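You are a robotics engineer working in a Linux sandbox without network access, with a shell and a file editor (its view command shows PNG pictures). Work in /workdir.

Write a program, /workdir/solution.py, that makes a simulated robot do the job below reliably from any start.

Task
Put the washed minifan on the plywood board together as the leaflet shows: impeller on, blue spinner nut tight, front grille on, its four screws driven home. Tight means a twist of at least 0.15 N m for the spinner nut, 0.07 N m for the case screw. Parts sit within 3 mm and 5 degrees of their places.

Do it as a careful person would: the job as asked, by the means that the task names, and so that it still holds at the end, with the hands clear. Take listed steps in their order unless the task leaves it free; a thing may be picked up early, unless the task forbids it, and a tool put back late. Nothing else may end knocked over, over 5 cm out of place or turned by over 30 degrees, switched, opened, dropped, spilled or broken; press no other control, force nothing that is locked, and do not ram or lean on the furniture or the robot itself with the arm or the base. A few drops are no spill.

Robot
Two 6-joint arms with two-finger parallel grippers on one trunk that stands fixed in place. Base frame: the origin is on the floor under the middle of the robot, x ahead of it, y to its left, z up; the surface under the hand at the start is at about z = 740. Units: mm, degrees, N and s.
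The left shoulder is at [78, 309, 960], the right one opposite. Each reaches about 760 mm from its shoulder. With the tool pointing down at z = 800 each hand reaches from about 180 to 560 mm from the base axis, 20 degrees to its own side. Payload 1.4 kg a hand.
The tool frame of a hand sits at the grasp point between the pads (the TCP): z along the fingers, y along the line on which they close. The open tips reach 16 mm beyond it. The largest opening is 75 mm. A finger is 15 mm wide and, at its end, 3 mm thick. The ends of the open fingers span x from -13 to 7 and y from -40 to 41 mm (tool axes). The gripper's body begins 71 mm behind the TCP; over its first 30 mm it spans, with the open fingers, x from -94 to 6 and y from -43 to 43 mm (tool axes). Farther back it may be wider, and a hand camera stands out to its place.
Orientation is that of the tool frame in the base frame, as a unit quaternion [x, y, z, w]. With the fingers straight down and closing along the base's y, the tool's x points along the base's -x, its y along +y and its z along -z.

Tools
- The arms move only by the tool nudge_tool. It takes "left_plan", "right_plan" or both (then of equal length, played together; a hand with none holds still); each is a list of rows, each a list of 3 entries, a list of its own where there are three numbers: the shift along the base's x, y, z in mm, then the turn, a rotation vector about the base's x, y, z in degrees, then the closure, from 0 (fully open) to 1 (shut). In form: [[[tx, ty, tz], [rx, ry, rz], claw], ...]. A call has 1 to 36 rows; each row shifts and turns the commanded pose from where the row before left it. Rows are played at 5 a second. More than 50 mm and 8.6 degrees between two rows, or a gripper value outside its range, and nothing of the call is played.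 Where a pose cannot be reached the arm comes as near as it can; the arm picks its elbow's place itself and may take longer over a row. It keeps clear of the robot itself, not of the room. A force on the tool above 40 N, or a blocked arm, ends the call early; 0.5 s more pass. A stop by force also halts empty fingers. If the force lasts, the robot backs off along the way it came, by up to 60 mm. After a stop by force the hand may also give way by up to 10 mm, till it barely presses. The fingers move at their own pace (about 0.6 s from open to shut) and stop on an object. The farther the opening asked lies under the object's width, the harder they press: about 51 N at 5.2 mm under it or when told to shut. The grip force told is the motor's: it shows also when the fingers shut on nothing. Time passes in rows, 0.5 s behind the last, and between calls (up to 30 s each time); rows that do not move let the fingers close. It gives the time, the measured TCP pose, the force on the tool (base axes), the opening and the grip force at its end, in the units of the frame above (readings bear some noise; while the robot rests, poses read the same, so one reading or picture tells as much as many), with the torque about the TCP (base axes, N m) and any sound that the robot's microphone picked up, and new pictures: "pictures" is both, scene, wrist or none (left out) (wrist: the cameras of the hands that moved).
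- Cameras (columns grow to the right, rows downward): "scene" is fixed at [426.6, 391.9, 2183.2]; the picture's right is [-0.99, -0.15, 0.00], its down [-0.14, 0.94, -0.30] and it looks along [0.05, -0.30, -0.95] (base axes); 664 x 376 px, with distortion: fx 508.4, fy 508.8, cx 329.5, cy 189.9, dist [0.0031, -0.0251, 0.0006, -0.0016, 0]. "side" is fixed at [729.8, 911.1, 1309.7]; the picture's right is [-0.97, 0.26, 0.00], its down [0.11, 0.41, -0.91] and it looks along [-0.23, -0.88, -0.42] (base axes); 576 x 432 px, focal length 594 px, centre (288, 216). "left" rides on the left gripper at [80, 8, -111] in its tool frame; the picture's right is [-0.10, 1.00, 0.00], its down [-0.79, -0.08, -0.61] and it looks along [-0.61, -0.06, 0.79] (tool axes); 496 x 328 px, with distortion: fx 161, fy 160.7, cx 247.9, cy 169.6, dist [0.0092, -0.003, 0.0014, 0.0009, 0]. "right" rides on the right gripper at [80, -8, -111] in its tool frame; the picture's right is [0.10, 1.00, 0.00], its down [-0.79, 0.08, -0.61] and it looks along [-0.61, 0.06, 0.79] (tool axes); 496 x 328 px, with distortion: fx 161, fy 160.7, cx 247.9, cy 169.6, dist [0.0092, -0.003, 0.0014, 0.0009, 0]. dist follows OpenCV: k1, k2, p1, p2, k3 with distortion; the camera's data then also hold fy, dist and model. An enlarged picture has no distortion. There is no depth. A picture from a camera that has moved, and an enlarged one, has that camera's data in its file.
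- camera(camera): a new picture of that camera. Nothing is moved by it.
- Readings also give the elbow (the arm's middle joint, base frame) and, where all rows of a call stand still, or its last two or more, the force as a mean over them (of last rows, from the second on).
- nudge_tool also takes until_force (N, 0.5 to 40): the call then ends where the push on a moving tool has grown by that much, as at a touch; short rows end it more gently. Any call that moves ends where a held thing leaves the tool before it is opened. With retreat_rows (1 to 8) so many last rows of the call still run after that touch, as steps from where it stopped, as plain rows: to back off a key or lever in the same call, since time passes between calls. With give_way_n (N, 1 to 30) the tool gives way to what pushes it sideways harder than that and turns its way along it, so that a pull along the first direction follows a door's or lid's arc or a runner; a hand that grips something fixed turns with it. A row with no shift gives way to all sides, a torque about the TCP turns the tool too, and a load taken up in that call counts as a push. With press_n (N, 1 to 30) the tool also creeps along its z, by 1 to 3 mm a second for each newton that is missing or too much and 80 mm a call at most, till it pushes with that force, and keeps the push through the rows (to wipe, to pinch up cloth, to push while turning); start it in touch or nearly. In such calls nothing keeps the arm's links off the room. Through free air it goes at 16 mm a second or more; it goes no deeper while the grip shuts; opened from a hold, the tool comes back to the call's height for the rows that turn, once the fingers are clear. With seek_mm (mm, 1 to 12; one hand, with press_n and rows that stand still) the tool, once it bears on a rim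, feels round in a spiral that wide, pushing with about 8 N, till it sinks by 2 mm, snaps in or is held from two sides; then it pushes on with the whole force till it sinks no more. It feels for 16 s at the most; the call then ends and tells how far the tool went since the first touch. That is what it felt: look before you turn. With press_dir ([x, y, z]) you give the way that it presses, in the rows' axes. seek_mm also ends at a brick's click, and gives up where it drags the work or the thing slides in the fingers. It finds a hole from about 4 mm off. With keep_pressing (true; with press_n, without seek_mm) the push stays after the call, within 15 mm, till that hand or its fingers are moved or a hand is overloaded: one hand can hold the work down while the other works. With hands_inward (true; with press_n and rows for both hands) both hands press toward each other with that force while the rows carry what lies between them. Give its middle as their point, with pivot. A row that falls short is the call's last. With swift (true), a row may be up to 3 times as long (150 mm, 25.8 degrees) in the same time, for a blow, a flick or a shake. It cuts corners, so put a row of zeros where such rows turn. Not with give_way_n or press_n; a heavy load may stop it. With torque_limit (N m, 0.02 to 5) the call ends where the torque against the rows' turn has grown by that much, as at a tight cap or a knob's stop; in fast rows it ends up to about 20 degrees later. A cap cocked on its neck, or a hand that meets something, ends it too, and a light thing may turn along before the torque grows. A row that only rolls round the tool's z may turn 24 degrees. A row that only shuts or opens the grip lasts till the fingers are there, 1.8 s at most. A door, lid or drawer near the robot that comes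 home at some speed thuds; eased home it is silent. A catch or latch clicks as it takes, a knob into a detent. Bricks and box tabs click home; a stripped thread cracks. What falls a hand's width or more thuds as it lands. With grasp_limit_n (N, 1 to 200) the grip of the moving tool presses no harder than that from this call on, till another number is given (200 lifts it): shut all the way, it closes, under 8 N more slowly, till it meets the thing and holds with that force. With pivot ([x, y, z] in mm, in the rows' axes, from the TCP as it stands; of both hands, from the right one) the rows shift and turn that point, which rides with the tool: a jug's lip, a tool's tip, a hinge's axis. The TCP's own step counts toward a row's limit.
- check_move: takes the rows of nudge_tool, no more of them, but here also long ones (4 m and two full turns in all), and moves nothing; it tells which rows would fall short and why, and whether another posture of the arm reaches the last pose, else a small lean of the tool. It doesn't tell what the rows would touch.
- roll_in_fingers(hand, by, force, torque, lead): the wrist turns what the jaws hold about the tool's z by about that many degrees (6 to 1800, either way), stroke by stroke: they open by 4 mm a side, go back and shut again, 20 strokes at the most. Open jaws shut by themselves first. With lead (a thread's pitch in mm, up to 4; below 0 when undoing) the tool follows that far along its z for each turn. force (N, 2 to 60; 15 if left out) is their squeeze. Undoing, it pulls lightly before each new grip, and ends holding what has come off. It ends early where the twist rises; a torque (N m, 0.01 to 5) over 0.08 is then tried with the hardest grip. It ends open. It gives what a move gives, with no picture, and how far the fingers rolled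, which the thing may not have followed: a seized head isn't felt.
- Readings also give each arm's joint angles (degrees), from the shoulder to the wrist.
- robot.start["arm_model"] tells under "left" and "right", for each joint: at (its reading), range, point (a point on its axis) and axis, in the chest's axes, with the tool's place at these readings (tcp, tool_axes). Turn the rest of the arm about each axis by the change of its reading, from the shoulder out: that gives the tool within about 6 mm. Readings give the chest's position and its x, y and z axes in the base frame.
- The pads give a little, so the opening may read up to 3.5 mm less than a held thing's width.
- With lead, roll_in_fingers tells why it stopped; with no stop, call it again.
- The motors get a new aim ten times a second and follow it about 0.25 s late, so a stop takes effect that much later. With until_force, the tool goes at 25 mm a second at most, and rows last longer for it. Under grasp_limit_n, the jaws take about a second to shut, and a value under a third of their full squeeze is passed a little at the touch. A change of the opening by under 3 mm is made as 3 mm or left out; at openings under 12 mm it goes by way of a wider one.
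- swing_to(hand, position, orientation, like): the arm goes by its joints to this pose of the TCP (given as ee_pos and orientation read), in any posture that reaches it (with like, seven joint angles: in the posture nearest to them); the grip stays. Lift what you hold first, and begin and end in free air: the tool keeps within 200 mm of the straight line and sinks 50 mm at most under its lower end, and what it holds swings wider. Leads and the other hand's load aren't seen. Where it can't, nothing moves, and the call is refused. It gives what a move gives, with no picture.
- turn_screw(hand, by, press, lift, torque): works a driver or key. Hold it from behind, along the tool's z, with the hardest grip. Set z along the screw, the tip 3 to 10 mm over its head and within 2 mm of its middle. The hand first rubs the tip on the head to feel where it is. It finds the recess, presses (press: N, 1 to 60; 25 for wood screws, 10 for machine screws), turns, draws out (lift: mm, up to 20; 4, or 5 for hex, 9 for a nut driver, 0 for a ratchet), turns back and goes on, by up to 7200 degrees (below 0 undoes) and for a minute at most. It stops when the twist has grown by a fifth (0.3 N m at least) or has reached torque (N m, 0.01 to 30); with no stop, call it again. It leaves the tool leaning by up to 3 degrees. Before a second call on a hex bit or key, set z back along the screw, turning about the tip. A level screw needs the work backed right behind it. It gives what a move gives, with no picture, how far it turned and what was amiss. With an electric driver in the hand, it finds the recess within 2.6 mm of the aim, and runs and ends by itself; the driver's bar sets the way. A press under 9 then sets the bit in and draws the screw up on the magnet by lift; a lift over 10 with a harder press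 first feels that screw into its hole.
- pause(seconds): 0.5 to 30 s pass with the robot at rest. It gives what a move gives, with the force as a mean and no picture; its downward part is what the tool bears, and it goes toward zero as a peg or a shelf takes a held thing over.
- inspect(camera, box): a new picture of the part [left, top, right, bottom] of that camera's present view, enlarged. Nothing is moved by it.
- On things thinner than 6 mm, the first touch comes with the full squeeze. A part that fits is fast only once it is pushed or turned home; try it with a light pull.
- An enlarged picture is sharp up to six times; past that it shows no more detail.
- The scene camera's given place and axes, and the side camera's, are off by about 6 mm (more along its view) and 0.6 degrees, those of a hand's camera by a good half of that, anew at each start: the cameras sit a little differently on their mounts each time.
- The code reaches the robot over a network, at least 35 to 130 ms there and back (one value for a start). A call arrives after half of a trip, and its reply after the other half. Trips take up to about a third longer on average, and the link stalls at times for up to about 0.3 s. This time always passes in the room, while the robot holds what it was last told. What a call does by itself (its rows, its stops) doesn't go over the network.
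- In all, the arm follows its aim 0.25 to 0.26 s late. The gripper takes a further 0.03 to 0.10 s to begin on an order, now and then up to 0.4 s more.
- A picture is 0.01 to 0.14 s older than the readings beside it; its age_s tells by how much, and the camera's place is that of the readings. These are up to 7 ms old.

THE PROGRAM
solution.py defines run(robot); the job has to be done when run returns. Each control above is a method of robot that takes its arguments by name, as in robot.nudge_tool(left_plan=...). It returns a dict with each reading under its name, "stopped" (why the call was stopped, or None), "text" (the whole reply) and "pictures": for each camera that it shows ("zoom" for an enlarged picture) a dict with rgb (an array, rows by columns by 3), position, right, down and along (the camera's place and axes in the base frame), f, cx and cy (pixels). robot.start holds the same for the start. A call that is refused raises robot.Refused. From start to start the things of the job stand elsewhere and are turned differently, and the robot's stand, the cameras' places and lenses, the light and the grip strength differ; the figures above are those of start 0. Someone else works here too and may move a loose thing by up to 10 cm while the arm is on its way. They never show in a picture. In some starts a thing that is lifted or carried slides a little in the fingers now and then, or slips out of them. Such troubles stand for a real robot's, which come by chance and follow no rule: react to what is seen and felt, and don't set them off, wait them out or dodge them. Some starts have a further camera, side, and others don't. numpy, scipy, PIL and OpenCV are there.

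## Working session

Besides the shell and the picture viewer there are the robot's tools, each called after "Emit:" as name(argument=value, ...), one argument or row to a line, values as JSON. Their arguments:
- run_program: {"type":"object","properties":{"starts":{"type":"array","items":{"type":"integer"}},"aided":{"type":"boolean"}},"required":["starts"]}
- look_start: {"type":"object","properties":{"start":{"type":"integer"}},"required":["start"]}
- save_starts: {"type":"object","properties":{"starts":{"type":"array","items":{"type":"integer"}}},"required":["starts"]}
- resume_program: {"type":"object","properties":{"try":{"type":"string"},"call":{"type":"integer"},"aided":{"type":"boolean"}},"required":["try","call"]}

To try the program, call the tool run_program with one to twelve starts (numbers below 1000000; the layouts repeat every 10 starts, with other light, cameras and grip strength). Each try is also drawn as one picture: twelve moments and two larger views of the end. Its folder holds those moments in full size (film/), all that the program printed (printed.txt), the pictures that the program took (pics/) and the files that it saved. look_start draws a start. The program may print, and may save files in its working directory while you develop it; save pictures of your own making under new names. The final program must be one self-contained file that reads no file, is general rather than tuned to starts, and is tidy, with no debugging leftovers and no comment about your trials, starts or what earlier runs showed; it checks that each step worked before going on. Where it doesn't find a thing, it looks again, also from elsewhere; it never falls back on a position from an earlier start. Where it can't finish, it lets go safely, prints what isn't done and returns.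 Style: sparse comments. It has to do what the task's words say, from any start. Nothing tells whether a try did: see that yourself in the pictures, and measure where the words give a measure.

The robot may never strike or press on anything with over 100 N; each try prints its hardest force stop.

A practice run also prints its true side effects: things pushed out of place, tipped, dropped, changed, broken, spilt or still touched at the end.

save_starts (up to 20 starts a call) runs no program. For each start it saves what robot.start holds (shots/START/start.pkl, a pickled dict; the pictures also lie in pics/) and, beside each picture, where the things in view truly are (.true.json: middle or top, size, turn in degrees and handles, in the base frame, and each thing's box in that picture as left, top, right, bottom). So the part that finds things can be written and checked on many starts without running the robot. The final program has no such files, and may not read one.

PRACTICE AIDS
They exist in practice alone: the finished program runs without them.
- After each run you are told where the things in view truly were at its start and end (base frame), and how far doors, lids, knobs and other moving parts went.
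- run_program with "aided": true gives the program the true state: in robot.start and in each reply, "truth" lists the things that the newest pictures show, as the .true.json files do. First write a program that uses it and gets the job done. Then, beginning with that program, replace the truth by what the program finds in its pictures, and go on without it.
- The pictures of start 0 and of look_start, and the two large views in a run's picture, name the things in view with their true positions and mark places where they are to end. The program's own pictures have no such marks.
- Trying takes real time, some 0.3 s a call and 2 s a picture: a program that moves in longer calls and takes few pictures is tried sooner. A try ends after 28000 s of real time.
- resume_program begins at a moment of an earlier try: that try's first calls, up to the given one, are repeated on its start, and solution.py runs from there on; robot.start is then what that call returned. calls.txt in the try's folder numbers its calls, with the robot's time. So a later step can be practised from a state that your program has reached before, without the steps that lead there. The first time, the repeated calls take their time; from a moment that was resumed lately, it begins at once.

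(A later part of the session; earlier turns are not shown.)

```bash
cd /workdir; cat src/c_parts.py src/d_arm.py
```

```text
# ---------------------------------------------------------------- the parts
# Each part's frame has z up and its origin on the axis.

HOLES = 76.1 * np.array([[-1, 1, 0], [1, 1, 0], [1, -1, 0], [-1, -1, 0]])
HOLDERS = np.array([[174, -126, -70], [220, -126, -70], [174, -76, -70], [220, -76, -70.0]])
TABLE, BOARD, RIM_HEIGHT, EAR_TOP = 740.0, 14.0, 87.0, 6.0
BOARD_SIZE = np.array([740, 330])
SCREW, STANDING, MID_SCREW = 18.5, 11.6, 9.5 * Z
# What stands on the board, as upright cylinders: a point of the axis, radius, bottom, top.
SOLIDS = [*((top, 9, -17, 0) for top in HOLDERS), *((hole, 26, -2, EAR_TOP) for hole in HOLES), *((hole, 16, -87, -2) for hole in HOLES),
          *((0 * Z, *size) for size in ((23, 15, 33), (95, 10, 15), (99, 0, 11), (92, -9, 0), (86, -60, -9), (74, -87, -60)))]
FIXTURE = [point + cylinder(*size) for point, *size in SOLIDS]
PEGS = FIXTURE[:len(HOLDERS)]


def posts(o):
    """The board's posts and the bosses in them, in the cage's frame."""
    clear = lambda p: in_sight(o.eye, p, 0 * Z, 100, -60, 12)
    for hole in HOLES:
        o.flanks(hole, 16, -30, -80, 8, "dark", keep=clear)
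        o.ring(hole - 85 * Z, 16, 16, "dark", side=1, keep=clear, weight=0.5)


def cage(o):
    """Origin at the height of the rim's top."""
    off_bosses = lambda p: np.linalg.norm(p[:, None, :2] - HOLES[:, :2], axis=2).min(1) > 18
    outside = lambda p: (np.hypot(p[:, 0], p[:, 1]) > 99) & in_sight(o.eye, p, 0 * Z, 93, -60, 0)
    o.ring((0, 0, 0), 80, 90, "yellow", side=1, hole=True)
    o.ring((0, 0, 0), 80, 90, "light", side=-1, hole=True)
    o.ring((0, 0, 0), 92, 100, "yellow", side=-1, keep=off_bosses)
    o.ring((0, 0, 0), 92, 100, "light", side=1, keep=off_bosses)
    o.ring((0, 0, -8), 91, 60, "yellow", side=1, keep=off_bosses, weight=0.5)
    o.ring((0, 0, -8), 80, 50, "yellow", side=-1, hole=True, weight=0.5)
    for hole in HOLES:
        o.ring(hole - 0.6 * Z, 2.2, 8, "light", hole=True)
        o.ring(hole - 1.5 * Z, 12, 20, "yellow", side=-1, keep=outside)
        o.ring(hole - 1.5 * Z, 12, 20, "light", side=1, keep=outside, weight=0.5)
        o.flanks(hole, 12, -4, -14, 3, "yellow", keep=outside)
    posts(o)


def holders(o):
    """The pegs in which the screws stand, in the cage's frame."""
    for top in HOLDERS:
        o.flanks(top, 9, top[2] - 2, top[2] - 14, 6, "dark")
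        o.ring(top - 17 * Z, 9, 20, "dark", side=1)
        o.ring(top, 9, 20, "dark", side=-1, keep=lambda p: in_sight(o.eye, p, top, 5.5, top[2] + 5, top[2] + 12))


def grille(o):
    """Origin where the cage has its own once the grille is on."""
    clear = lambda p: in_sight(o.eye, p, 0 * Z, 98, 3, 14) & (np.hypot(p[:, 0], p[:, 1]) > 101)
    past_knob = lambda p: in_sight(o.eye, p, 0 * Z, 23, 16, 33)
    o.ring((0, 0, 15), 79.8, 90, "yellow", hole=True, keep=past_knob)
    o.ring((0, 0, 15), 94, 90, "yellow", keep=past_knob, signed=False, weight=0.5)
    o.ring((0, 0, 10), 99, 90, "yellow", side=1, slope=1, keep=past_knob, signed=False, weight=0.5)
    o.ring((0, 0, 32.3), 17, 24, "yellow", hole=True)
    o.ring((0, 0, 32.3), 4.7, 10, "blue")
    for hole in HOLES:
        o.ring(hole + 5 * Z, 2.9, 10, "light", hole=True, side=-1, keep=clear)
        o.ring(hole + 3 * Z, 26, 36, "yellow", side=-1, keep=clear, weight=2)
        o.ring(hole - 2 * Z, 26, 36, "yellow", side=1, keep=clear, weight=2)


def ear(o):
    """One of the grille's ears, with the origin moved under its hole and x pointing outward."""
    axis = -norm(HOLES[0]) * X
    clear = lambda p: in_sight(o.eye, p, axis, 97, 3, 15) & (np.linalg.norm((p - axis)[:, :2], axis=1) > 101)
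    o.ring(5 * Z, 2.9, 24, "light", hole=True, side=-1, keep=clear, weight=2)
    o.ring(6 * Z, 3.9, 24, "light", hole=True, side=1, keep=clear)
    o.ring(6 * Z, 23, 72, "yellow", side=-1, slope=1, keep=clear, signed=False)
    o.ring(3 * Z, 26, 72, "yellow", side=1, slope=1, keep=clear, signed=False)
    o.ring(-2 * Z, 26, 72, "yellow", side=1, keep=clear, signed=False)
    o.ring(axis + 15 * Z, 79.8, 200, "yellow", hole=True, weight=0.5)


def impeller(o):
    """Origin under the hub."""
    o.ring((0, 0, 30), 4.3, 24, "light", hole=True, weight=2)
    o.ring((0, 0, 28.5), 16.2, 40, "light", side=1, signed=False)
    o.ring((0, 0, 28.5), 16.2, 40, "light", side=-1, signed=False, weight=0.5)
    o.flanks(0 * Z, 16.2, 17, 27, 8, "light", signed=False, weight=0.5)


def nut(o):
    """Origin under the nut."""
    o.ring((0, 0, 19), 12, 36, "blue", side=-1, slope=-2)
    o.ring((0, 0, 19), 12, 36, "light", side=1, signed=False, weight=0.3)
    o.flanks(0 * Z, 13.8, 3, 13, 10, "blue")
    o.ring((0, 0, 2.2), 13.8, 36, "blue", side=1)


def head(o):
    """A screw has its origin in its tip."""
    o.ring(SCREW * Z, 2.85, 24, "light", hole=True)
    o.ring(SCREW * Z, 3.65, 24, "light", side=1)
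    o.ring((SCREW - 1) * Z, 4.4, 24, "white", side=-1, weight=0.5)


def head_on_ear(o):
    head(o)
    o.ring((SCREW - 1) * Z, 4.45, 32, "white")


def shank(o, radius, tone, end):
    past_head = lambda p: in_sight(o.eye, p, 0 * Z, 4.8, SCREW - 5, SCREW)
    o.flanks(0 * Z, radius, 1.5, SCREW - 7, 14, tone, keep=past_head)
    o.band(*end, tone, -Z, keep=past_head)


def screw_over_ear(o):
    shank(o, 2.5, "white", (1, 2.5, 24))
    o.ring(SCREW * Z, 2.85, 24, "light", hole=True, weight=0.5)


def screw_in_holder(o):
    top = SCREW - STANDING
    head(o)
    o.flanks(0 * Z, 2.5, top + 1, top + 4, 4, "white")
    o.flanks(0 * Z, 9, top - 2.4, top - 14.4, 10, "dark")
    o.ring((top - 17) * Z, 9, 24, "dark", side=1)
    o.ring(top * Z, 9, 24, "dark", side=-1, keep=lambda p: in_sight(o.eye, p, 0 * Z, 5.5, SCREW - 6, SCREW + 1))


class Silhouette:
    """The best of some poses of a screw, each slid level by up to reach onto a short patch of steel. score is the overlap."""

    def __init__(self, shot, poses, reach):
        self.shot, self.steel, self.free = shot, shot.steel(), shot.free.astype(np.float32)
        middle, pixels = at(poses[0], MID_SCREW), np.dstack(np.indices(shot.free.shape)[::-1])
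        self.scale = scale = min(shot.f / max(shot.local(middle)[2], 30), 6)
        _, labels, stats, _ = cv2.connectedComponentsWithStats((blurred(self.steel, scale) > 0.35).astype(np.uint8))
        short = np.hypot(stats[:, 2], stats[:, 3]) < 50 * scale
        inside = (abs(pixels - pixels[-1, -1] / 2) < pixels[-1, -1] / 2 - 12 * scale).all(2)
        self.near = short[labels] & inside & (np.linalg.norm(pixels - shot.pixel(middle), axis=2) < reach * scale)
        self.score, self.pose = max(map(self.slide, poses), key=lambda found: found[0]) if self.near.any() else (0, poses[0])

    def slide(self, T):
        shot, middle, n = self.shot, at(T, MID_SCREW), int(16 * self.scale)
        inner, outer = np.zeros((2, 2 * n + 1, 2 * n + 1), np.float32)
        for mask, more in ((inner, 0.3), (outer, 3)):
            for solid in (cylinder(2.5 + more, 0.3 - more, SCREW - 1), cylinder(4.5 + more, SCREW - 4.6 - more, SCREW - 0.4 + more)):
                corners = np.round(shot.pixel(at(T, solid)) - shot.pixel(middle) + n)
                cv2.fillConvexPoly(mask, cv2.convexHull(corners.astype(np.int32)), 1)
        under = lambda image, mask: cv2.filter2D(image, -1, mask, borderType=cv2.BORDER_CONSTANT) + 1e-3
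        ring = outer - inner
        beside = under(self.steel, ring) * ring.sum() / np.maximum(under(self.free, ring), 1)
        overlap = under(self.steel, inner) / (np.maximum(under(self.free, inner), 0.8 * inner.sum()) + beside + 1)
        _, score, _, pixel = cv2.minMaxLoc(overlap * self.near)
        return score, pose(shot.on_plane(pixel, np.eye(4), middle[2]) - middle) @ T


def driver_tip(o):
    """Origin in the tip, z toward the handle."""
    off_handle = lambda p: in_sight(o.eye, p, 0 * Z, 14, 103, 190)
    o.flanks(0 * Z, 2.9, 4, 13, 8, "dark", upper=3)
    o.band(14, 3, 8, "dark", Z)
    o.flanks(0 * Z, 3, 16, 98, 20, "light", signed=False, weight=0.5, keep=off_handle)
    o.flanks(0 * Z, 13.2, 106, 123, 8, "orange")
    o.band(126.2, 13, 24, "orange", Z)


def screwdriver(o):
    driver_tip(o)
    o.flanks(0 * Z, 13.8, 129, 148, 8, "dark", upper=16.6)
    o.flanks(0 * Z, 16.9, 152, 186, 8, "dark")
    o.flanks(0 * Z, 16.6, 191, 196, 4, "orange", upper=15.6)
    o.band(189.5, 16, 24, "orange", -Z)


# A finger's edges as the hand's camera sees them: x, distance from the pad's plane, z (tool axes).
FINGER_BACK = np.array([[6, 3.15, 13], [6, 6, -3], [6, 7.4, -11], [6, 11.7, -22], [6, 18.75, -38]])
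FINGER_FACE = np.array([[-4.6, -0.1, 15], [-18.2, 0.2, 2], [-26.7, 0.7, -8], [-38, 1.5, -20], [-53.8, 3, -34]])
FINGERTIP = np.linspace([[6, 0, 15.5], [6, 3, 15.5], [-4.6, 0, 15]], [[6, 0, -11], [6, 7.4, -11], [-29, 0.7, -11]], 10)


def open_fingers(o):
    for sign in (1, -1):
        place = lambda p: (np.asarray(p) + (0, 37.5, 0)) * (1, sign, 1)
        for edge, out in ((FINGER_BACK, sign * Y), (FINGER_FACE, -sign * Y)):
            for a, b in zip(edge, edge[1:]):
                o.line(place(a + 0.1 * (b - a)), place(b + 0.1 * (a - b)), 8, out, "dark")
        o.line(place((3, -0.1, 15)), place((-3.7, -0.1, 15)), 6, -sign * Y, "dark")
        o.line(place((6, 1.1, 15.5)), place((6, 1.9, 15.5)), 4, Z, "dark")


def finger_room(poses, gap):
    """How far the fingertips stay from what stands on the board, at these poses in its frame. Below 0, how deep they cut in."""
    skin = np.linspace(FINGERTIP, np.roll(FINGERTIP, 1, 1), 6).reshape(-1, 3) + gap / 2 * Y
    points = np.vstack([at(T, skin * (1, sign, 1)) for T in poses for sign in (1, -1)])
    outside = lambda p, radius, bottom, top: np.max([np.hypot(p[0], p[1]) - radius, p[2] - top, bottom - p[2]], 0).min()
    return min(outside((points - point).T, *size) for point, *size in SOLIDS)


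def gripper_hulls(gap):
    """Convex pieces that cover the gripper, in tool axes."""
    tip = [[8, -1, 17], [8, 4, 17], [-6, -1, 17], [8, 9, -11], [8, -1, -11], [-31, -0.5, -11]]
    root = [[8, 9, -11], [8, -1, -11], [-31, -0.5, -11], [8, 30, -58], [8, 30, -72], [8, -1, -72], [-80, 2, -58]]
    body = [[x, sign * y, z] for x in (-96, 14) for sign in (1, -1) for y, z in ((50, -66), (62, -110))]
    return [(np.array(piece) + (0, gap / 2, 0)) * (1, sign, 1) for piece in (tip, root) for sign in (1, -1)] + [np.array(body)]


# ---------------------------------------------------------------- the arms
# Joints: turn, shoulder, elbow, wrist pitch, wrist side, roll.

SHOULDER, UPPER_ARM, FOREARM, WRIST, ELBOW_KINK = 20.0, 264.0, 252.2, 74.0, 13.76
WRIST_TO_TCP = np.array([44, 0, 166.3])
LOWEST = np.array([-148, -88, 2, -88, -88, -118])
HIGHEST = np.array([148, 118, 175, 88, 88, 118])
STIFFNESS = np.array([300, 450, 270, 12.5, 12, 12]) * 1000 / np.degrees(1) ** 2
MID_REACH = np.array([0, 25, 110, 45, 0, 0])
OPEN, FINGER_CORNER = 75.0, np.array([6, 0, 15.5])
# The hand but for its fingertips, from the camera round to the gripper's body: x, half width, z.
HAND_PROFILE = np.array([[101, 22, -119], [88, 22, -105], [40, 12, -120], [6, 50, -70], [6, 30, -38], [6, 19, -11],
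                         [-29, 14, -11], [-75, 35, -55], [-80, 50, -58], [-105, 50, -58], [-70, 50, -62], [-30, 50, -66], [6, 50, -70]])
HAND_HULL = np.vstack([np.linspace(HAND_PROFILE[:-1], HAND_PROFILE[1:], 3).reshape(-1, 3) * (1, y, 1) for y in np.linspace(-1, 1, 5)])
CAMERA_HULL = np.vstack([HAND_PROFILE[:3] * (1, y, 1) - z * Z for y in (-1, 1) for z in (0, 30)])
BEAM_EDGE = 125, 893


class Failed(Exception):
    pass


def forward(base, q):
    turn = rot(Z * q[0])
    upper, fore, wrist = (turn @ rot(Y * a) for a in (q[1], q[1] + q[2] - ELBOW_KINK, q[1] + q[2] + q[3]))
    R = wrist @ rot(-X * q[4]) @ rot(Z * q[5])
    links = SHOULDER * turn[:, 0] + UPPER_ARM * upper[:, 2] + FOREARM * fore[:, 2] + WRIST * wrist[:, 2]
    return pose(base + links + R @ WRIST_TO_TCP, R)


def inverse(base, T):
    w = at(T, -WRIST_TO_TCP) - base
    turn = heading(w)
    w, R = w @ rot(Z * turn), rot(-Z * turn) @ T[:3, :3]
    pitch = heading((R[2, 2], R[0, 2])) % 360
    side = np.degrees(np.arcsin(R[1, 2]))
    r, _, h = w - WRIST * rot(Y * pitch)[:, 2] - SHOULDER * X
    bend = np.arccos(np.clip((r * r + h * h - UPPER_ARM ** 2 - FOREARM ** 2) / (2 * UPPER_ARM * FOREARM), -1, 1))
    shoulder = heading((h, r)) - heading((UPPER_ARM + FOREARM * np.cos(bend), FOREARM * np.sin(bend)))
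    elbow = np.degrees(bend) + ELBOW_KINK
    roll = heading(rot(X * side) @ rot(-Y * pitch) @ R[:, 0])
    return np.array([turn, shoulder, elbow, pitch - shoulder - elbow, side, roll])


def joint_errors(q, bias):
    """How far the joints are from their readings q.

    bias holds six fixed offsets, which turn the tool but hardly shift it in mid reach, and the shift
    that is left there. Near full stretch the joints cannot make up for the offsets' whole shift.
    """
    q = np.r_[q[:2], max(q[2], ELBOW_KINK + 2), q[3:]]
    way = bias[6:] + (forward(0, MID_REACH) - forward(0, MID_REACH + bias[:6]))[:3, 3]
    made_up = 1000 * (inverse(0, pose(way / 1000) @ forward(0, q)) - q)
    return bias[:6] + made_up * 8 / max(abs(made_up).max(), 8)


def off_trunk(T):
    """How far a hand with this pose stays from the beam that carries the arms."""
    return np.linalg.norm(np.maximum(at(T, HAND_HULL)[:, ::2] - BEAM_EDGE, 0), axis=1).min()


class Hand:
    """An arm with its gripper and camera.

    The joints' readings are off by some degrees. Each sight of the fan refines these errors and the
    board's pose (the cage's frame, x toward the screwdriver), and all poses here are corrected by them.
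    """

    def __init__(self, robot, side):
        self.robot, self.side = robot, side
        start = robot.start
        self.base = np.add(start["chest position"], start["arm_model"][side]["point"][0] * (X + Y))
        self.bias, self.board, self.claw = np.zeros(9), shift(z=TABLE + BOARD + RIM_HEIGHT), 0.0
        self.doubt = np.diag(np.array([1, 1, 1, 4, 3, 4, 4, 4, 7, 300, 300, 1, 0.2, 0.2, 90]) ** 2)
        self.fan, self.load, self.homes = cage, None, {}
        self.take(start)
        self.aim = self.reading
        self.wide = Shot(start["pictures"][side])
        self.mount = inv(self.reading) @ self.wide.camera

    def take(self, reply):
        self.reply = reply
        R = Rotation.from_quat(reply[self.side + "_orientation"]).as_matrix()
        self.reading = pose(reply[self.side + "_ee_pos"], R)
        self.joints = inverse(self.base, self.reading)
        self.gap = reply[self.side + "_finger_gap"]
        self.force, self.moment = np.array(reply[self.side + "_ft_force"]), np.array(reply[self.side + "_moment"])
        self.twist = self.moment[2]

    @property
    def pose(self):
        return self.true_pose(self.joints, self.bias)

    def true_pose(self, q, bias):
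        return forward(self.base, q + joint_errors(q, bias))

    def angles(self, T):
        """What the joints read when the hand truly has this pose."""
        q = true = inverse(self.base, T)
        for _ in range(5):
            q = true - joint_errors(q, self.bias)
        return q

    def room(self, T, bend=8):
        """The degrees that the nearest joint has left at this pose, if the elbow is to keep this bend."""
        q = self.angles(T)
        stretch = min(q[2], inverse(self.base, T)[2]) - ELBOW_KINK - bend
        return min((q - LOWEST).min(), (HIGHEST - q).min(), stretch)

    def pushing(self, T, point, force):
        """The pose to aim at so that the soft joints, held at T, push with this force at a point of the hand."""
        q = self.angles(T)
        lever = slopes(lambda x: at(forward(self.base, q + x), point), 6)
        return self.true_pose(q + force @ lever / STIFFNESS, self.bias)

    def catch_up(self, share):
        """Takes a share of the joints' present lag into account in all later moves."""
        self.aim = stepped(self.aim, share * offset(self.aim, self.reading))

    def toward(self, point):
        return heading(np.asarray(point) - self.base)

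    def rows(self, last, goals, pace):
        rows = []
        for goal in goals:
            aim = forward(self.base, self.angles(goal))
            way, turn = aim[:3, 3] - last[:3, 3], rotvec(aim @ inv(last))
            n = int(max(np.ceil(norm(way) / pace[0]), np.ceil(norm(turn) / pace[1]), 1))
            rows, last = rows + n * [[(way / n).tolist(), (turn / n).tolist(), self.claw]], aim
        return rows, last

    def move(self, *goals, gap=None, pace=(30, 8), rest=0, **how):
        """Goes through the poses in straight lines. Returns why it was stopped, or None."""
        self.claw = self.claw if gap is None else 1 - gap / OPEN
        rows, self.aim = self.rows(self.aim, goals, pace)
        rows += rest * [[[0, 0, 0], [0, 0, 0], self.claw]]
        for first in range(0, len(rows), 36):
            self.take(self.robot.nudge_tool(**{self.side + "_plan": rows[first:first + 36]}, **how))
            stopped = self.reply["stopped"] or ("out of reach" if "out of reach" in self.reply["text"] else None)
            if stopped:
                self.aim = self.reading
                return stopped
        return None

    def settle(self, goal, point=0 * Z, within=0.6):
        """Brings a point of the hand to its place, although the joints lag. Eases off where it bears on something."""
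        for _ in range(5):
            miss = (at(self.pose, point) - at(goal, point)) * (1, 1, 0.5)
            if self.force[2] > 8:
                self.move(shift(z=2 * max(miss[2], 0)) @ goal)
                break
            if max(norm(miss), norm(offset(self.pose, goal)[3:])) < within:
                break
            self.aim = self.reading
            if self.move(goal, pace=(10, 4)):
                break

    def lower(self, goal):
        """Comes down to the goal, at the last in small steps, or as far as it can without bearing on something."""
        for z in (6, 3, 0):
            if self.move(shift(z=z) @ goal, pace=(5, 4), rest=1) or self.force[2] > 10:
                break

    def can(self, *goals):
        """Whether the arm can go through the poses without meeting its limits or the trunk."""
        if min(map(self.room, goals)) < 2 or min(map(off_trunk, goals)) < 16:
            return False
        route = self.route(goals[0], 80)[:-1]
        rows, _ = self.rows(self.reading, route[::len(route) // 15 + 1] + list(goals), (500, 120))
        return "fall short" not in self.robot.check_move(**{self.side + "_plan": rows[:36]})["text"]

    def clear(self, T):
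        """Whether the hand stays off the board and the fan, with its knob, rim and ears, at this pose."""
        p = at(inv(self.board) @ T, HAND_HULL)
        r, ear = np.hypot(p[:, 0], p[:, 1]), np.linalg.norm(abs(p[:, :2]) - HOLES[1, :2], axis=1)
        zones = [(r < 70) & (self.fan is cage), r < 35, r < 108, ear < 34]
        return (p[:, 2] > np.select(zones, [-30, 35, 19, 11], 5 - RIM_HEIGHT)).all()

    def leeway(self, poses, gap, solids):
        """About how far the gripper and its camera stay from some solids on the board at these poses."""
        points = np.vstack([at(inv(T) @ self.board, solid) for T in poses for solid in solids])
        pieces = (ConvexHull(piece).equations for piece in (*gripper_hulls(gap), CAMERA_HULL))
        return min((points @ planes[:, :3].T + planes[:, 3]).max(1).min() for planes in pieces)

    def shot(self, point=None, radius=0.0):
        """A picture of a ball round the point, or of the whole view, with the gripper masked."""
        self.wide.camera = self.pose @ self.mount
        size = np.array(self.wide.free.shape[::-1])
        middle, half = size / 2, size / 2
        if point is not None:
            depth = max(self.wide.local(point)[2], 30)
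            half = size * np.clip(self.wide.f * radius * norm(self.wide.local(point)) / depth ** 2 / size[1], 1 / 12, 0.5)
            middle = np.clip(self.wide.pixel(point), half, size - half)
        box = [int(round(a)) for a in np.r_[middle - half, middle + half]]
        shot = Shot(self.robot.inspect(camera=self.side, box=box)["pictures"]["zoom"], self.wide.camera)
        shot.hide_gripper(self.pose, self.gap)
        return shot

    def viewpoint(self, point, distance, lean=0, aside=0, askance=0):
        """A pose over the fan and off the trunk, near this lean, from which the camera sees the point clear of the fingers."""
        for more in sorted(range(-40, 61, 5), key=abs):
            R = leaning(self.toward(point) + aside, lean + more)
            T = pose(point - distance * R @ rot(-Y * 16)[:, 2], rot(Z * askance) @ R) @ pose(-self.mount[:3, 3])
            T = shift(max(190 - (T @ self.mount)[0, 3], 0), 0, max(self.board[2, 3] + 62 - T[2, 3], 0)) @ T
            if self.room(T, 22) > 2 and self.clear(T) and self.can(T):
                return T
        return None

    def raised(self, T, height):
        """T at least this high over the rim and with its load over all things, drawn in as far as the reach asks."""
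        p = at(inv(self.board) @ T, np.vstack([HAND_HULL, self.load.hull]) if self.load else HAND_HULL)
        under = np.interp(np.hypot(p[:, 0], p[:, 1]), (140, 210), (42, -42)) - p[:, 2]
        T = shift(z=max(self.board[2, 3] + height - T[2, 3], under.max(), 0)) @ T
        for _ in range(15):
            if inverse(self.base, T)[2] < ELBOW_KINK + 15:
                T = pose(10 * unit((self.base - T[:3, 3]) * (X + Y))) @ T
        return self.true_pose(np.clip(self.angles(T), LOWEST + 2, HIGHEST - 2), self.bias)

    def route(self, goal, height):
        a, b = (inverse(self.base, self.raised(T, height)) for T in (self.pose, goal))
        steps = np.linspace(a, b, int(abs(b - a).max() / (4 if self.load else 15)) + 2)
        return [self.raised(forward(self.base, q), height) for q in steps] + [goal]

    def travel(self, goal, height=80, gap=None):
        """Up, across and down to the goal, through free air. Ends early if the load falls."""
        for more in (0, 60, 120):
            self.aim = self.reading
            stopped = self.move(*self.route(goal, height + more), gap=gap, rest=1)
            if not stopped or "left the tool" in stopped:
                return stopped or self.settle(goal, within=5)
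            self.move(shift(40, 0, 20) @ self.pose)
        raise Failed(f"the {self.side} arm was stopped on its way: {stopped}")

    def release(self, opening):
        """Takes the strain off the joints, opens the fingers and draws them off upward."""
        self.load = None
        self.move(shift(z=-1) @ self.pose)
        self.move(gap=opening, rest=1)
        self.move(shift(z=15) @ self.pose, shift(z=45) @ self.pose, pace=(8, 4))

    def park(self, height=170):
        yaw = np.sign(self.base[1]) * 30
        self.travel(self.raised(pose((self.base + 300 * rot(Z * yaw)[:, 0]) * (X + Y), leaning(yaw, 10)), height))

    def seen_with(self, x, T):
        """Where T on the board would show if the offsets and the board's pose were off by x."""
        true = self.true_pose(self.joints, self.bias + x[:9])
        return self.pose @ inv(true) @ stepped(self.board, x[9:]) @ inv(self.board) @ T

    def doubt_of(self, T):
        slope = slopes(lambda x: offset(T, self.seen_with(x, T)), 15)
        return slope @ self.doubt @ slope.T + spread(1.5, 0.3)

    def learn(self, seen, information):
        """Takes in a sight of the board's frame."""
        noise = np.linalg.inv(information + 1e-4 * np.eye(6)) + spread(0.8, 0.15)
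        misfit = lambda x: offset(seen, self.seen_with(x, self.board))
        x = np.zeros(15)
        for _ in range(4):
            slope = slopes(lambda dx: misfit(x + dx), 15)
            gain = self.doubt @ slope.T @ np.linalg.inv(slope @ self.doubt @ slope.T + noise)
            x = gain @ (slope @ x - misfit(x))
        self.bias, self.board = self.bias + x[:9], stepped(self.board, x[9:])
        self.doubt = self.doubt - gain @ slope @ self.doubt + np.diag(6 * [0.03 ** 2] + 3 * [0.2 ** 2] + 6 * [0])
        self.doubt = (self.doubt + self.doubt.T) / 2

    def expect_board(self, board, shifted, turned):
        """Forgets where on the table the board lies, but for this guess."""
        self.board = board
        for k, deviation in ((9, shifted), (10, shifted), (14, turned)):
            self.doubt[k], self.doubt[:, k] = 0, 0
            self.doubt[k, k] = deviation ** 2

    def find_camera(self):
        """Corrects the camera's place on the hand by the open fingers, seen against a light ground."""
        fit = Fit(self.bare_shot(), open_fingers, self.pose, spread(3, 0.3), 8)
        if fit.score > 0.75:
            self.mount = inv(fit.pose) @ self.pose @ self.mount
        return fit.score > 0.75

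    def bare_shot(self):
        shot = self.shot(at(self.pose, (0, 0, 0)), 38)
        shot.free[:] = 1
        return shot
```

```bash
cd /workdir; cat src/e_board.py src/f_loose.py
```

```text
# ---------------------------------------------------------------- the board
# The fan stands at the edge of the arms' reach, so the board is drawn nearer for the work and pushed back after it.

DRIVER_LEAN, DRIVER_REACH, DRIVER_SWING = 70, 157.0, 50
PEG, OFF_TRUNK = HOLDERS[0], 220


def look_from(hand, point, *view):
    view = hand.viewpoint(point, *view)
    if view is not None:
        hand.travel(view, gap=OPEN)
    return view is not None


def sight(hand, tries=6, radius=140):
    """Looks at the fan on the board from where the hand is. Returns its pose as seen, or None."""
    shot = hand.shot(at(hand.board, -25 * Z), radius)
    if hand.load:
        shot.hide(at(hand.pose, hand.load.hull))
    fit = Fit(shot, hand.fan, hand.board, hand.doubt_of(hand.board), tries)
    if fit.score < 0.6 or fit.count < 100:
        return None
    hand.learn(fit.pose, fit.information)
    return fit.pose


def inspect_fan(hand, *views):
    """Sights the fan from the given distances, leans and sides, and from others where that fails."""
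    wanted, seen = max(len(views), 1), None
    for view in (*views, (270, 10, 0), (270, 30, 25), (270, 30, -25), (350, 20, 0)):
        if wanted and look_from(hand, hand.board[:3, 3], *view):
            found = sight(hand, 24, 160)
            if found is None:
                find_again(hand)
            else:
                seen, wanted = found, wanted - 1
    if seen is None:
        raise Failed("the fan is not to be seen")
    return seen


def search_fan(hand, shot):
    level = shift(z=hand.board[2, 3])
    middle = level @ pose(hand.base * (X + Y) + 550 * unit(hand.pose[:3, 2] * (X + Y)))
    ground, best = Ground(shot, middle, -30, 450, 450), None
    for point, share in ground.peaks(ground.yellow(), 90, 4):
        for yaw in (0, 30, 60) if share > 0.2 and (best is None or best.score < 0.72) else ():
            hand.expect_board(middle @ pose(point * (X + Y), rot(Z * yaw)), 25, 10)
            fit = Fit(shot, hand.fan, hand.board, hand.doubt_of(hand.board), 15)
            if fit.count > 150 and (best is None or fit.score > best.score):
                best = fit
    return best if best and best.score > 0.6 else None


def levelled(hand, seen):
    return pose(seen[:3, 3] * (X + Y) + hand.board[2, 3] * Z, rot(Z * heading(seen[:3, 0])))


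def find_again(hand):
    """Looks over the whole view for a fan that is not where it was."""
    board, fit = hand.board, search_fan(hand, hand.shot())
    if fit is not None:
        turn = offset(fit.pose, board)[5]
        board = levelled(hand, fit.pose @ spin(turn - wrap(turn, 90)))
    hand.expect_board(board, 40, 10)


def find_board(hand):
    """Finds the cage, and by the grille beside it which way the board lies."""
    ahead = hand.toward((600, 0, 0))
    for aside, out in ((0, 430), (30, 400), (-30, 400), (0, 300), (60, 350)):
        yaw = ahead + aside
        place = (hand.base + out * rot(Z * yaw)[:, 0]) * (X + Y) + (hand.board[2, 3] + 230) * Z
        hand.travel(pose(place, leaning(yaw, 35)), 200, gap=OPEN)
        shot = hand.shot()
        fit = search_fan(hand, shot)
        if fit is None:
            continue
        ground = Ground(shot, fit.pose, -70, 360, 360)
        ways = [a for a in (0, 90, 180, 270) if abs(wrap(heading(fit.pose[:3, 1]) + a)) < 85]
        shares = [ground.yellow()[np.linalg.norm((ground.points - rot(Z * a) @ (-255 * X))[..., :2], axis=2) < 90].mean()
                  for a in ways]
        if max(shares) > 0.25:
            seen = fit.pose @ spin(ways[np.argmax(shares)])
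            hand.expect_board(levelled(hand, seen), 60, 10)
            hand.learn(seen, np.linalg.inv(spread(3, 1)))
            return
    raise Failed("the board with the cage was not found")


def calibrate(hand):
    for point in ((40, -130, -87), (200, -20, -87), (-150, -100, -87)):
        place = at(hand.board, point)
        R = leaning(hand.toward(place), 15)
        hand.travel(hand.raised(pose(place - R @ (hand.mount[:3, 3] + 400 * rot(-Y * 32)[:, 2]), R), 120), gap=OPEN)
        if hand.find_camera():
            return inspect_fan(hand, (270, 30, -30), (270, 30, 30), (380, 45, 0))
    raise Failed(f"the {hand.side} camera does not show the fingers clearly")


def gripping(point, yaw, lean):
    """The pose with the fingers' lowest corners level with the point and their pads over it."""
    R = leaning(yaw, lean)
    return pose(point - min(6 - lean / 8, 4) * rot(Z * yaw)[:, 0] - R @ FINGER_CORNER, R)


def drawn(way):
    """How the board moves, in its own axes, when its peg is drawn this way."""
    turn = np.degrees(np.cross(PEG, way)[2] / (235 ** 2 + PEG[:2] @ PEG[:2]))
    return pose(PEG + way) @ spin(turn) @ pose(-PEG)


def working_room(left, right, way):
    """The degrees that the arms have to spare once the board is drawn this way, less if its end comes near the trunk."""
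    board = right.board @ drawn(way)
    heads, knobs = at(board, HOLES + 30 * Z), at(board, [[-250, 0, -20], [0, 0, 60]])
    return min(*(right.room(pose(p + DRIVER_REACH * Z, leaning(right.toward(p) + swing, DRIVER_LEAN)), 24)
                 for p in heads for swing in (-DRIVER_SWING, DRIVER_SWING)),
               *(right.room(gripping(p + 30 * Z, right.toward(p), 42)) for p in heads),
               *(left.room(pose(p, leaning(left.toward(p), 42))) for p in knobs),
               (at(board, (330, -55, 0))[0] - OFF_TRUNK) / 3)


def peg_grip(hand, start, run):
    """A grip on the peg with which the arm can move it along the run, or None."""
    for aside in (0, 30, -30, 60, -60):
        for lean in (15, 25, 0, 35, 45, -15):
            T = gripping(start, hand.toward(start + run / 2) + aside, lean)
            if hand.clear(T) and hand.can(shift(z=40) @ T, T, pose(run + 15 * unit(run)) @ T, pose(run + 50 * Z) @ T):
                return T
    return None


def grip_peg(hand, run):
    """Takes the board by one of its pegs. False if the arm could not move it along the run."""
    middle = lambda: at(hand.board, HOLDERS.mean(0))
    find = lambda: Fit(hand.shot(middle(), 70), holders, hand.board, hand.doubt_of(hand.board), 12)
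    for aside in (0, 30, -30, 0):
        fit = find() if look_from(hand, middle(), 230, 10, aside) else None
        if fit is None or fit.score < 0.6:
            hand.expect_board(hand.board, 40, 10)
            inspect_fan(hand)
            continue
        start = at(fit.pose, PEG - 12 * Z)
        grip = peg_grip(hand, start, run)
        if grip is None:
            return False
        hand.travel(shift(z=40) @ grip, 0, gap=38)
        fit = find()
        grip = pose((fit.score > 0.5) * (at(fit.pose, PEG - 12 * Z) - start)) @ grip
        hand.move(shift(z=30) @ grip, grip, pace=(8, 4), rest=1)
        hand.settle(grip, within=1.5)
        hand.move(gap=0, rest=1, grasp_limit_n=200)
        if 13 < hand.gap < 21:
            return True
        hand.release(38)
    raise Failed("the board could not be taken by its peg")


def slide_board(hand, way):
    """Slides the board this way in its own axes, or part of it, as hard as it takes, and looks where it has got to."""
    runs = (share * hand.board[:3, :3] @ way * (X + Y) for share in (1, 0.75, 0.5))
    run = next((run for run in runs if grip_peg(hand, run)), None)
    if run is None:
        raise Failed("the board's peg is out of reach")
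    before, moved, force = hand.pose, 0 * Z, 6 * unit(run) + 3 * Z
    outward = unit((before[:3, 3] - hand.base) * (X + Y))
    for _ in range(26):
        goal = moved + min(norm(run - moved), 18) * unit(run - moved)
        relief = 0.35 * max((goal - moved) @ outward, 0) * Z  # an arm that is held back from stretching bears down
        hand.move(hand.pushing(pose(goal) @ before, 0 * Z, force + relief), pace=(6, 3))
        if hand.gap < 13:
            break
        moved = (hand.pose[:3, 3] - before[:3, 3]) * (X + Y)
        force += (goal - moved) / 8 + (norm(run - moved) < 18) * unit(run)
        if (run - moved) @ unit(run) < 5 or norm(force) > 30:
            break
    doubt = (12, 4) if hand.gap > 13 else (50, 12)
    hand.release(38)
    hand.expect_board(hand.board @ drawn(moved @ hand.board[:3, :3] * (X + Y)), *doubt)
    inspect_fan(hand)


def draw_board(left, right):
    """Finds the board and draws it just as near as the work needs."""
    left.park()
    find_board(right)
    calibrate(right)
    right.homes["board"] = right.board
    ways = [np.array([x, -y, 0.0]) for x in range(-10, 181, 10) for y in range(-20, 111, 10) if x or y]
    for least in (-4, -6, -8, -10):
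        if working_room(left, right, 0 * Z) < least:
            way = max(ways, key=lambda way: min(working_room(left, right, way), 3) - norm(way) / 50)
            slide_board(right, way + 3 * unit(way))
    left.expect_board(right.board, 15, 3)


def return_board(hand):
    for play in (12, 12, 16, 20, 25, 30):
        way = (at(inv(hand.board) @ hand.homes.get("board", hand.board), PEG) - PEG) * (X + Y)
        if norm(way) < play:
            return
        slide_board(hand, way)
    raise Failed("the board does not go back to its place")


# ---------------------------------------------------------------- loose things

class Part:
    """A loose thing.

    Its outline (None for a screw that is told by its silhouette), the ball round it, the height and width
    of its grip and its outermost points; the patch that it makes in a picture, the end of the board where
    it lies, how it rests there and the turns to try. sure holds the scores from which a fit is believed
    where the part is expected and where it is sought; pad is the point of the tool that takes it when it
    lies, and play tells how far the width in the fingers may differ.
    """

    def __init__(self, name, model, middle, radius, grip, width, hull,
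                 patch=None, side=1, rest=np.eye(4), turns=(0,), sure=(0.52, 0.55), pad=None, opening=None, play=3.5):
        self.name, self.model, self.middle, self.radius, self.hull = name, model, middle * Z, radius, np.array(hull)
        self.grip, self.width, self.opening, self.play = grip * Z, width, opening or width + 24, play
        self.patch, self.side, self.rest, self.turns, self.sure, self.pad = patch, side, rest, turns, sure, pad


IMPELLER = Part("impeller", impeller, 22, 35, 18, 32, circle(70), (Ground.white, 8500, 10), sure=(0.6, 0.75))
NUT = Part("spinner nut", nut, 10, 25, 6.5, 27.5, [0 * Z], (Ground.blue, 800, 2), -1)
GRILLE = Part("grille", grille, 13, 140, 19, 42, circle(130), (Ground.yellow, 36000, 14), -1,
              shift(z=6.7), range(0, 90, 10), (0.5, 0.72))
DRIVER = Part("screwdriver", screwdriver, 102, 120, DRIVER_REACH, 34, [0 * Z, 100 * Z, 205 * Z], (Ground.black, 2100, 4), 1,
              pose((-157, 0, 7), rot(Y * 87.5)), (0, 180), (0.57, 0.6), (0, 0, 3))
ON_ITS_SIDE, ON_ITS_HEAD = pose((-10.8, 0, 2.4), rot(Y * 81.6)), pose(SCREW * Z, rot(180 * X))
STANDING_SCREW = Part("screw", screw_in_holder, 4.5, 18, 14, 9, [0 * Z], opening=22)
SET_SCREW = Part("screw", head_on_ear, SCREW, 10, 13.5, 9, [0 * Z], sure=(0.45, 0.52), opening=16)
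UPRIGHT_SCREW = Part("screw", None, 9.5, 10, 13.5, 9, [0 * Z], opening=20)
LYING_SCREW = Part("screw", None, 9.5, 10, 16.2, 9, [0 * Z, SCREW * Z], rest=ON_ITS_SIDE, pad=(2.5, 0, 12.5), opening=20)
STRAY_SCREW = Part("screw", None, 9.5, 10, 14, 8.3, [0 * Z, SCREW * Z], rest=ON_ITS_SIDE, pad=(2.5, 0, 12.5), opening=26, play=6.2)
LOOKOUTS = (200, -20), (100, -130), (280, 60), (0, 100), (-150, -100), (-250, 60)


def silhouette(hand, poses, reach):
    shot, middle = hand.shot(at(poses[0], MID_SCREW), 55), at(inv(hand.board) @ poses[0], MID_SCREW)
    for solid in FIXTURE:
        if solid[:, 2].max() > middle[2]:
            shot.hide(at(hand.board, solid))
    if middle[2] > 0:
        shot.free &= shot.covered(at(hand.board, HOLES[np.argmax(HOLES @ middle)] + EAR_TOP * Z + circle(23)))
    return Silhouette(shot, poses, reach)


def look(hand, part, guess, doubt, tries=3, strict=False):
    """The part's pose as the hand sees it near the guess, or None."""
    middle = at(guess, part.middle)
    if part.model is None:
        fit = silhouette(hand, [pose(middle) @ spin(a) @ pose(-middle) @ guess for a in (0, -7, 7, -14, 14)], 14)
        return fit.pose if fit.score > part.sure[strict] else None
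    fit = Fit(hand.shot(middle, part.radius + 2.5 * np.sqrt(doubt[0, 0])), part.model, guess, doubt, tries)
    return fit.pose if fit.score > part.sure[strict] and fit.count > 25 else None


def ground_under(point):
    """The height of the ear, the board or the table under a point of the board's frame."""
    return EAR_TOP if point[2] > 0 else -RIM_HEIGHT - BOARD * (abs(point[:2]) > BOARD_SIZE / 2).any()


def patches(hand, part):
    """Where in view the part may lie, and which way, in the board's frame. Places on the board come first."""
    (mask, area, bridge), shot, height = part.patch, hand.shot(), at(part.rest, part.middle)[2]
    for centre, radius in zip([0 * Z, *HOLES], (102, 29, 29, 29, 29)):
        shot.hide(at(hand.board, centre + cylinder(radius, -40, 15)))
    ground, found = Ground(shot, hand.board, height - RIM_HEIGHT, 450, 280), []
    for point, way in islice(ground.blobs(mask(ground), area, bridge), 3):
        x, y, _ = shot.on_plane(shot.pixel(at(hand.board, point)), hand.board, ground_under(point) + height)
        found.append(shift(x, y, ground_under(point)) @ spin(way))
    return sorted(found, key=lambda T: -T[2, 3])


def slope_off_cage(point):
    """The plane in which the grille rests with its middle over this point: on the cage, or from its rim down to the board."""
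    over = max(norm(point) - 92, 0)
    slope = (over > 0) * RIM_HEIGHT / (over + 105)
    return pose(point - over * slope * Z, rot(heading((1, slope)) * unit(np.cross(Z, point)))) @ inv(GRILLE.rest)


def grille_on_cage(hand):
    """Where the grille may lie on the cage or lean on it, by the blue label on its knob."""
    shot = hand.shot(at(hand.board, -100 * X), 170)
    shot.hide(at(hand.board, cylinder(22, -15, 12)))
    places = [slope_off_cage(np.array([x, y, 0])) for x in range(-222, 60, 5) for y in range(-120, 121, 5)]
    labels = shot.pixel(at(hand.board, [at(T @ GRILLE.rest, 32 * Z) for T in places]))
    r, g, b = np.moveaxis(shot.rgb, 2, 0)
    share = sample(blurred(np.float32(shot.free * (b > 1.3 * r) * (b > g)), 6), labels) * shot.sees(labels)
    return [places[share.argmax()]] if share.max() > 0.08 else []


def search(hand, part):
    """Looks over the board and the table for the part, then from close by whether it is there."""
    aside, turn = min(part.radius / 3, 12), 12 if len(part.turns) > 1 else 0.1
    for x, y in LOOKOUTS:
        if not look_from(hand, at(hand.board, (part.side * x, y, -RIM_HEIGHT)), 380, 5):
            continue
        places = [(place, 2, 0.6) for place in patches(hand, part)]
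        if part is GRILLE:
            places += [(place, 8, 5) for place in grille_on_cage(hand)]
        for place, height, tilt in places:
            point = at(hand.board @ place, at(part.rest, part.middle) * Z)
            if not look_from(hand, point, 280, 5):
                continue
            shot, doubt = hand.shot(point, 1.2 * part.radius + 30), carried(spread(aside, aside, height, tilt, tilt, turn), part.rest)
            fits = [Fit(shot, part.model, hand.board @ place @ spin(a) @ part.rest, doubt, 9) for a in part.turns]
            fit = max(fits, key=lambda fit: fit.score)
            if fit.score > part.sure[1] and fit.count > 30:
                return fit.pose
    raise Failed(f"the {part.name} was not found")


def least_lean(hand, points, swings=(0,)):
    """The most upright lean at which the hand reaches all the points at ease, also when swung round them."""
    reaches = lambda lean: all(hand.room(gripping(p, hand.toward(p) + a, lean), 24) > 4 for p in points for a in swings)
    return next((lean for lean in range(10, 48, 2) if reaches(lean)), 48)


def comes_down(hand, grip):
    """Whether the hand can come down to the grip, with its fingers off the pegs."""
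    return hand.clear(grip) and hand.leeway([grip], 20, PEGS) > 1.5 and hand.can(shift(z=35) @ grip, grip)


def upright_grip(hand, part, seen, place, swings=(0,), least=0):
    """A way to take the standing part, as a function of its pose, with which it can be stood at the place."""
    point, tilted = at(seen, part.grip), rot(np.degrees(np.cross(Z, seen[:3, 2])))
    least = max(least, least_lean(hand, [point + 35 * Z]), least_lean(hand, [place + part.grip + z * Z for z in (0, 30)], swings))
    grips = [(hand.toward(point) + aside, lean) for lean in range(least, 50, 7) for aside in sorted(range(-90, 91, 15), key=abs)]
    if part is SET_SCREW:  # there is no room for a finger between it and the rim
        grips.sort(key=lambda grip: max(abs(wrap(grip[0] - heading(point - hand.board[:3, 3]), 180)), 20))
    for yaw, lean in grips:
        grip = lambda T: pose(at(T, part.grip), tilted) @ gripping(0 * Z, yaw, lean)
        if off_trunk(grip(seen)) > 35 and comes_down(hand, grip(seen)):
            return grip
    return None


def holds(hand, part):
    return abs(hand.gap + 1.5 - part.width) < part.play


def seize(hand, part, seen, grip, force, back):
    """Closes in on the part from this direction and draws it off that way. True if it is then the hand's load."""
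    closer = look(hand, part, seen, carried(spread(5, 5, 0.5 if part is SET_SCREW else 2.5, 0.5, 0.5, 1), part.rest))
    if closer is None and part.model and part is not SET_SCREW:  # from here a stray screw may be hidden
        return False
    seen = seen if closer is None else closer
    hand.move(pose(20 * back) @ grip(seen), pace=(7, 4))
    hand.lower(grip(seen))
    if norm(offset(hand.pose, grip(seen))[:3]) > 12:
        return False
    for _ in range(2):
        hand.settle(grip(seen), within=0.8)
        before, closer = grip(seen), look(hand, part, seen, carried(spread(1.5, 0.4), part.rest))
        seen = seen if closer is None else closer
        if norm(offset(before, grip(seen))[:3]) < 1.5:
            break
    held, source = inv(hand.pose) @ seen, inv(hand.board) @ seen
    held[1, 3] -= at(held, part.grip)[1]
    hand.move(gap=0, rest=1, grasp_limit_n=force)
    if holds(hand, part):
        hand.homes.setdefault(part.name, source)
        if part is SET_SCREW:  # it may have caught the thread
            hand.move(seen @ spin(20) @ inv(held), pace=(5, 5))
        if not hand.move(pose(25 * back) @ hand.pose, pace=(5, 4)) and holds(hand, part):
            hand.load = Load(hand, part, held, source)
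            return True
    hand.move(gap=part.opening, rest=1)
    return False


def take(hand, part, seen, grip, force=35):
    """Takes the part up from about where it was seen. True if it is then the hand's load."""
    hand.travel(shift(z=35) @ grip(seen), gap=part.opening)
    return seize(hand, part, seen, grip, force, Z)


class Load:
    """A part in a hand, to be brought upright over a spot of the fan. Heights are those of its origin over that spot."""

    def __init__(self, hand, part, held, source, spot=0 * Z):
        self.hand, self.part, self.held, self.source = hand, part, held, source
        self.spot, self.frame, self.yaw = spot, hand.board, hand.toward(at(hand.board, spot))

    @property
    def hull(self):
        return at(self.held, self.part.hull)

    def goal(self, z, swing=0, aside=0 * Z):
        T = self.frame @ pose(self.spot + aside + z * Z)
        now = heading(np.cross((T @ inv(self.held))[:3, 1], Z))
        turn = self.yaw + swing - now
        return T @ spin(turn - wrap(turn, 90) if self.part is GRILLE else turn) @ inv(self.held)

    def place(self):
        return at(inv(self.frame) @ self.hand.pose, self.held[:3, 3]) - self.spot

    def swing(self):
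        return wrap(heading(np.cross(self.hand.pose[:3, 1], Z)) - self.yaw)

    def ahead(self, swing):
        return rot(Z * (self.yaw + swing)) @ X @ self.frame[:3, :3]

    def sight_fan(self):
        seen = sight(self.hand)
        self.frame = self.hand.board if seen is None else seen

    def in_hand(self):
        """Looks how the part sits in the fingers. False if it is not there."""
        for doubt, tries in ((spread(1, 1.5), 3), (spread(5, 5), 18)) if holds(self.hand, self.part) else ():
            seen = look(self.hand, self.part, self.hand.pose @ self.held, carried(doubt, pose(-self.part.grip)), tries)
            if seen is not None:
                self.held = inv(self.hand.pose) @ seen
                return True
        return False

    def set_on(self, hover, above, passed, seat, swing=0):
        """Lowers the part toward its seat till it has passed a height, anew where it catches. False if it does not."""
        hand, ahead = self.hand, self.ahead(swing)
        hand.travel(self.goal(hover, swing), -RIM_HEIGHT)
        swing = self.swing()
        for step in (0, 0, -1.5, 1.5, -3, 3):
            if not self.in_hand():
                break
            self.sight_fan()
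            hand.settle(self.goal(above, swing, step * ahead), self.held[:3, 3])
            hand.move(self.goal(seat - 4, swing, step * ahead), pace=(2, 2), rest=1)
            if self.place()[2] > seat + 0.5:
                hand.move(*(self.goal(seat - 4, swing, step * ahead + p) for p in circle(2.5) + [0 * Z]), rest=1)
            if self.place()[2] < passed:
                return holds(hand, self.part)
            hand.move(self.goal(hover, swing), pace=(5, 4))
        return False

    def draw_tight(self, turn, twist):
        """Turns on in small steps till the wrist feels the twist. False if the stroke ends before that."""
        last = 0
        for swing in np.arange(self.swing() - 1, -DRIVER_SWING, -5):
            turn(swing, rest=2)
            if last + self.hand.twist > 2 * twist:
                return True
            last = self.hand.twist
        return False

    def let_go(self):
        self.hand.release(self.part.opening)

    def laying(self, place):
        return place @ inv(self.held)

    def lay(self, place=None):
        """Lays the part down at a pose on the board, or where it was taken."""
        hand, place = self.hand, self.source if place is None else place

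        def goal(z):
            T = self.laying(place)
            return hand.board @ shift(z=z + max(1 - RIM_HEIGHT - at(T, 16 * Z)[2], 0)) @ T

        if hand.gap > 0.6 and not hand.travel(goal(35), -RIM_HEIGHT):
            if self.part.model:
                self.in_hand()
            hand.settle(goal(12), within=1)
            hand.lower(goal(-2))
        self.let_go()


def empty(hand):
    if hand.load:
        hand.load.lay()


def level_grip(part, yaw, lean):
    return lambda T: pose(at(T, part.grip), leaning(yaw, lean)) @ pose(np.negative(part.pad))


def lying_grip(part, turn, lean):
    """A grip on a lying part, as a function of its pose. With turn 180 its tip is on the camera's side."""
    return lambda T: level_grip(part, heading(-T[:3, 2]) + turn, lean)(T)


def at_ease(hand, grip):
    return min(hand.room(grip), hand.room(shift(z=35) @ grip)) > 16 and all(hand.clear(pose(d) @ grip) for d in circle(10))


def free_places(hand, part, near, *grips):
    """Poses in which the part lies free on the board and all the grips reach it, the least turned first."""
    places = [shift(x, y, -RIM_HEIGHT) @ spin(a) @ pose(-at(part.rest, part.middle) * X) @ part.rest
              for x in range(200, 280, 15) for y in range(-15, 61, 15) for a in range(0, 360, 10)]
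    for place in sorted(places, key=lambda T: between(T[:3, 2], near[:3, 2]) + 0.2 * norm(T[:2, 3] - near[:2, 3])):
        p = at(place, np.linspace(part.hull[0], part.hull[-1], 12))[:, :2]
        free = (abs(p) < BOARD_SIZE / 2 - 5).all() and np.hypot(*p.T).min() > 140
        if free and np.linalg.norm(p[:, None] - HOLDERS[:, :2], axis=2).min() > 55:
            poses = [grip(hand.board @ place) for grip in grips]
            if all(at_ease(hand, T) for T in poses) and all(comes_down(hand, T) for T in poses):
                yield place
```

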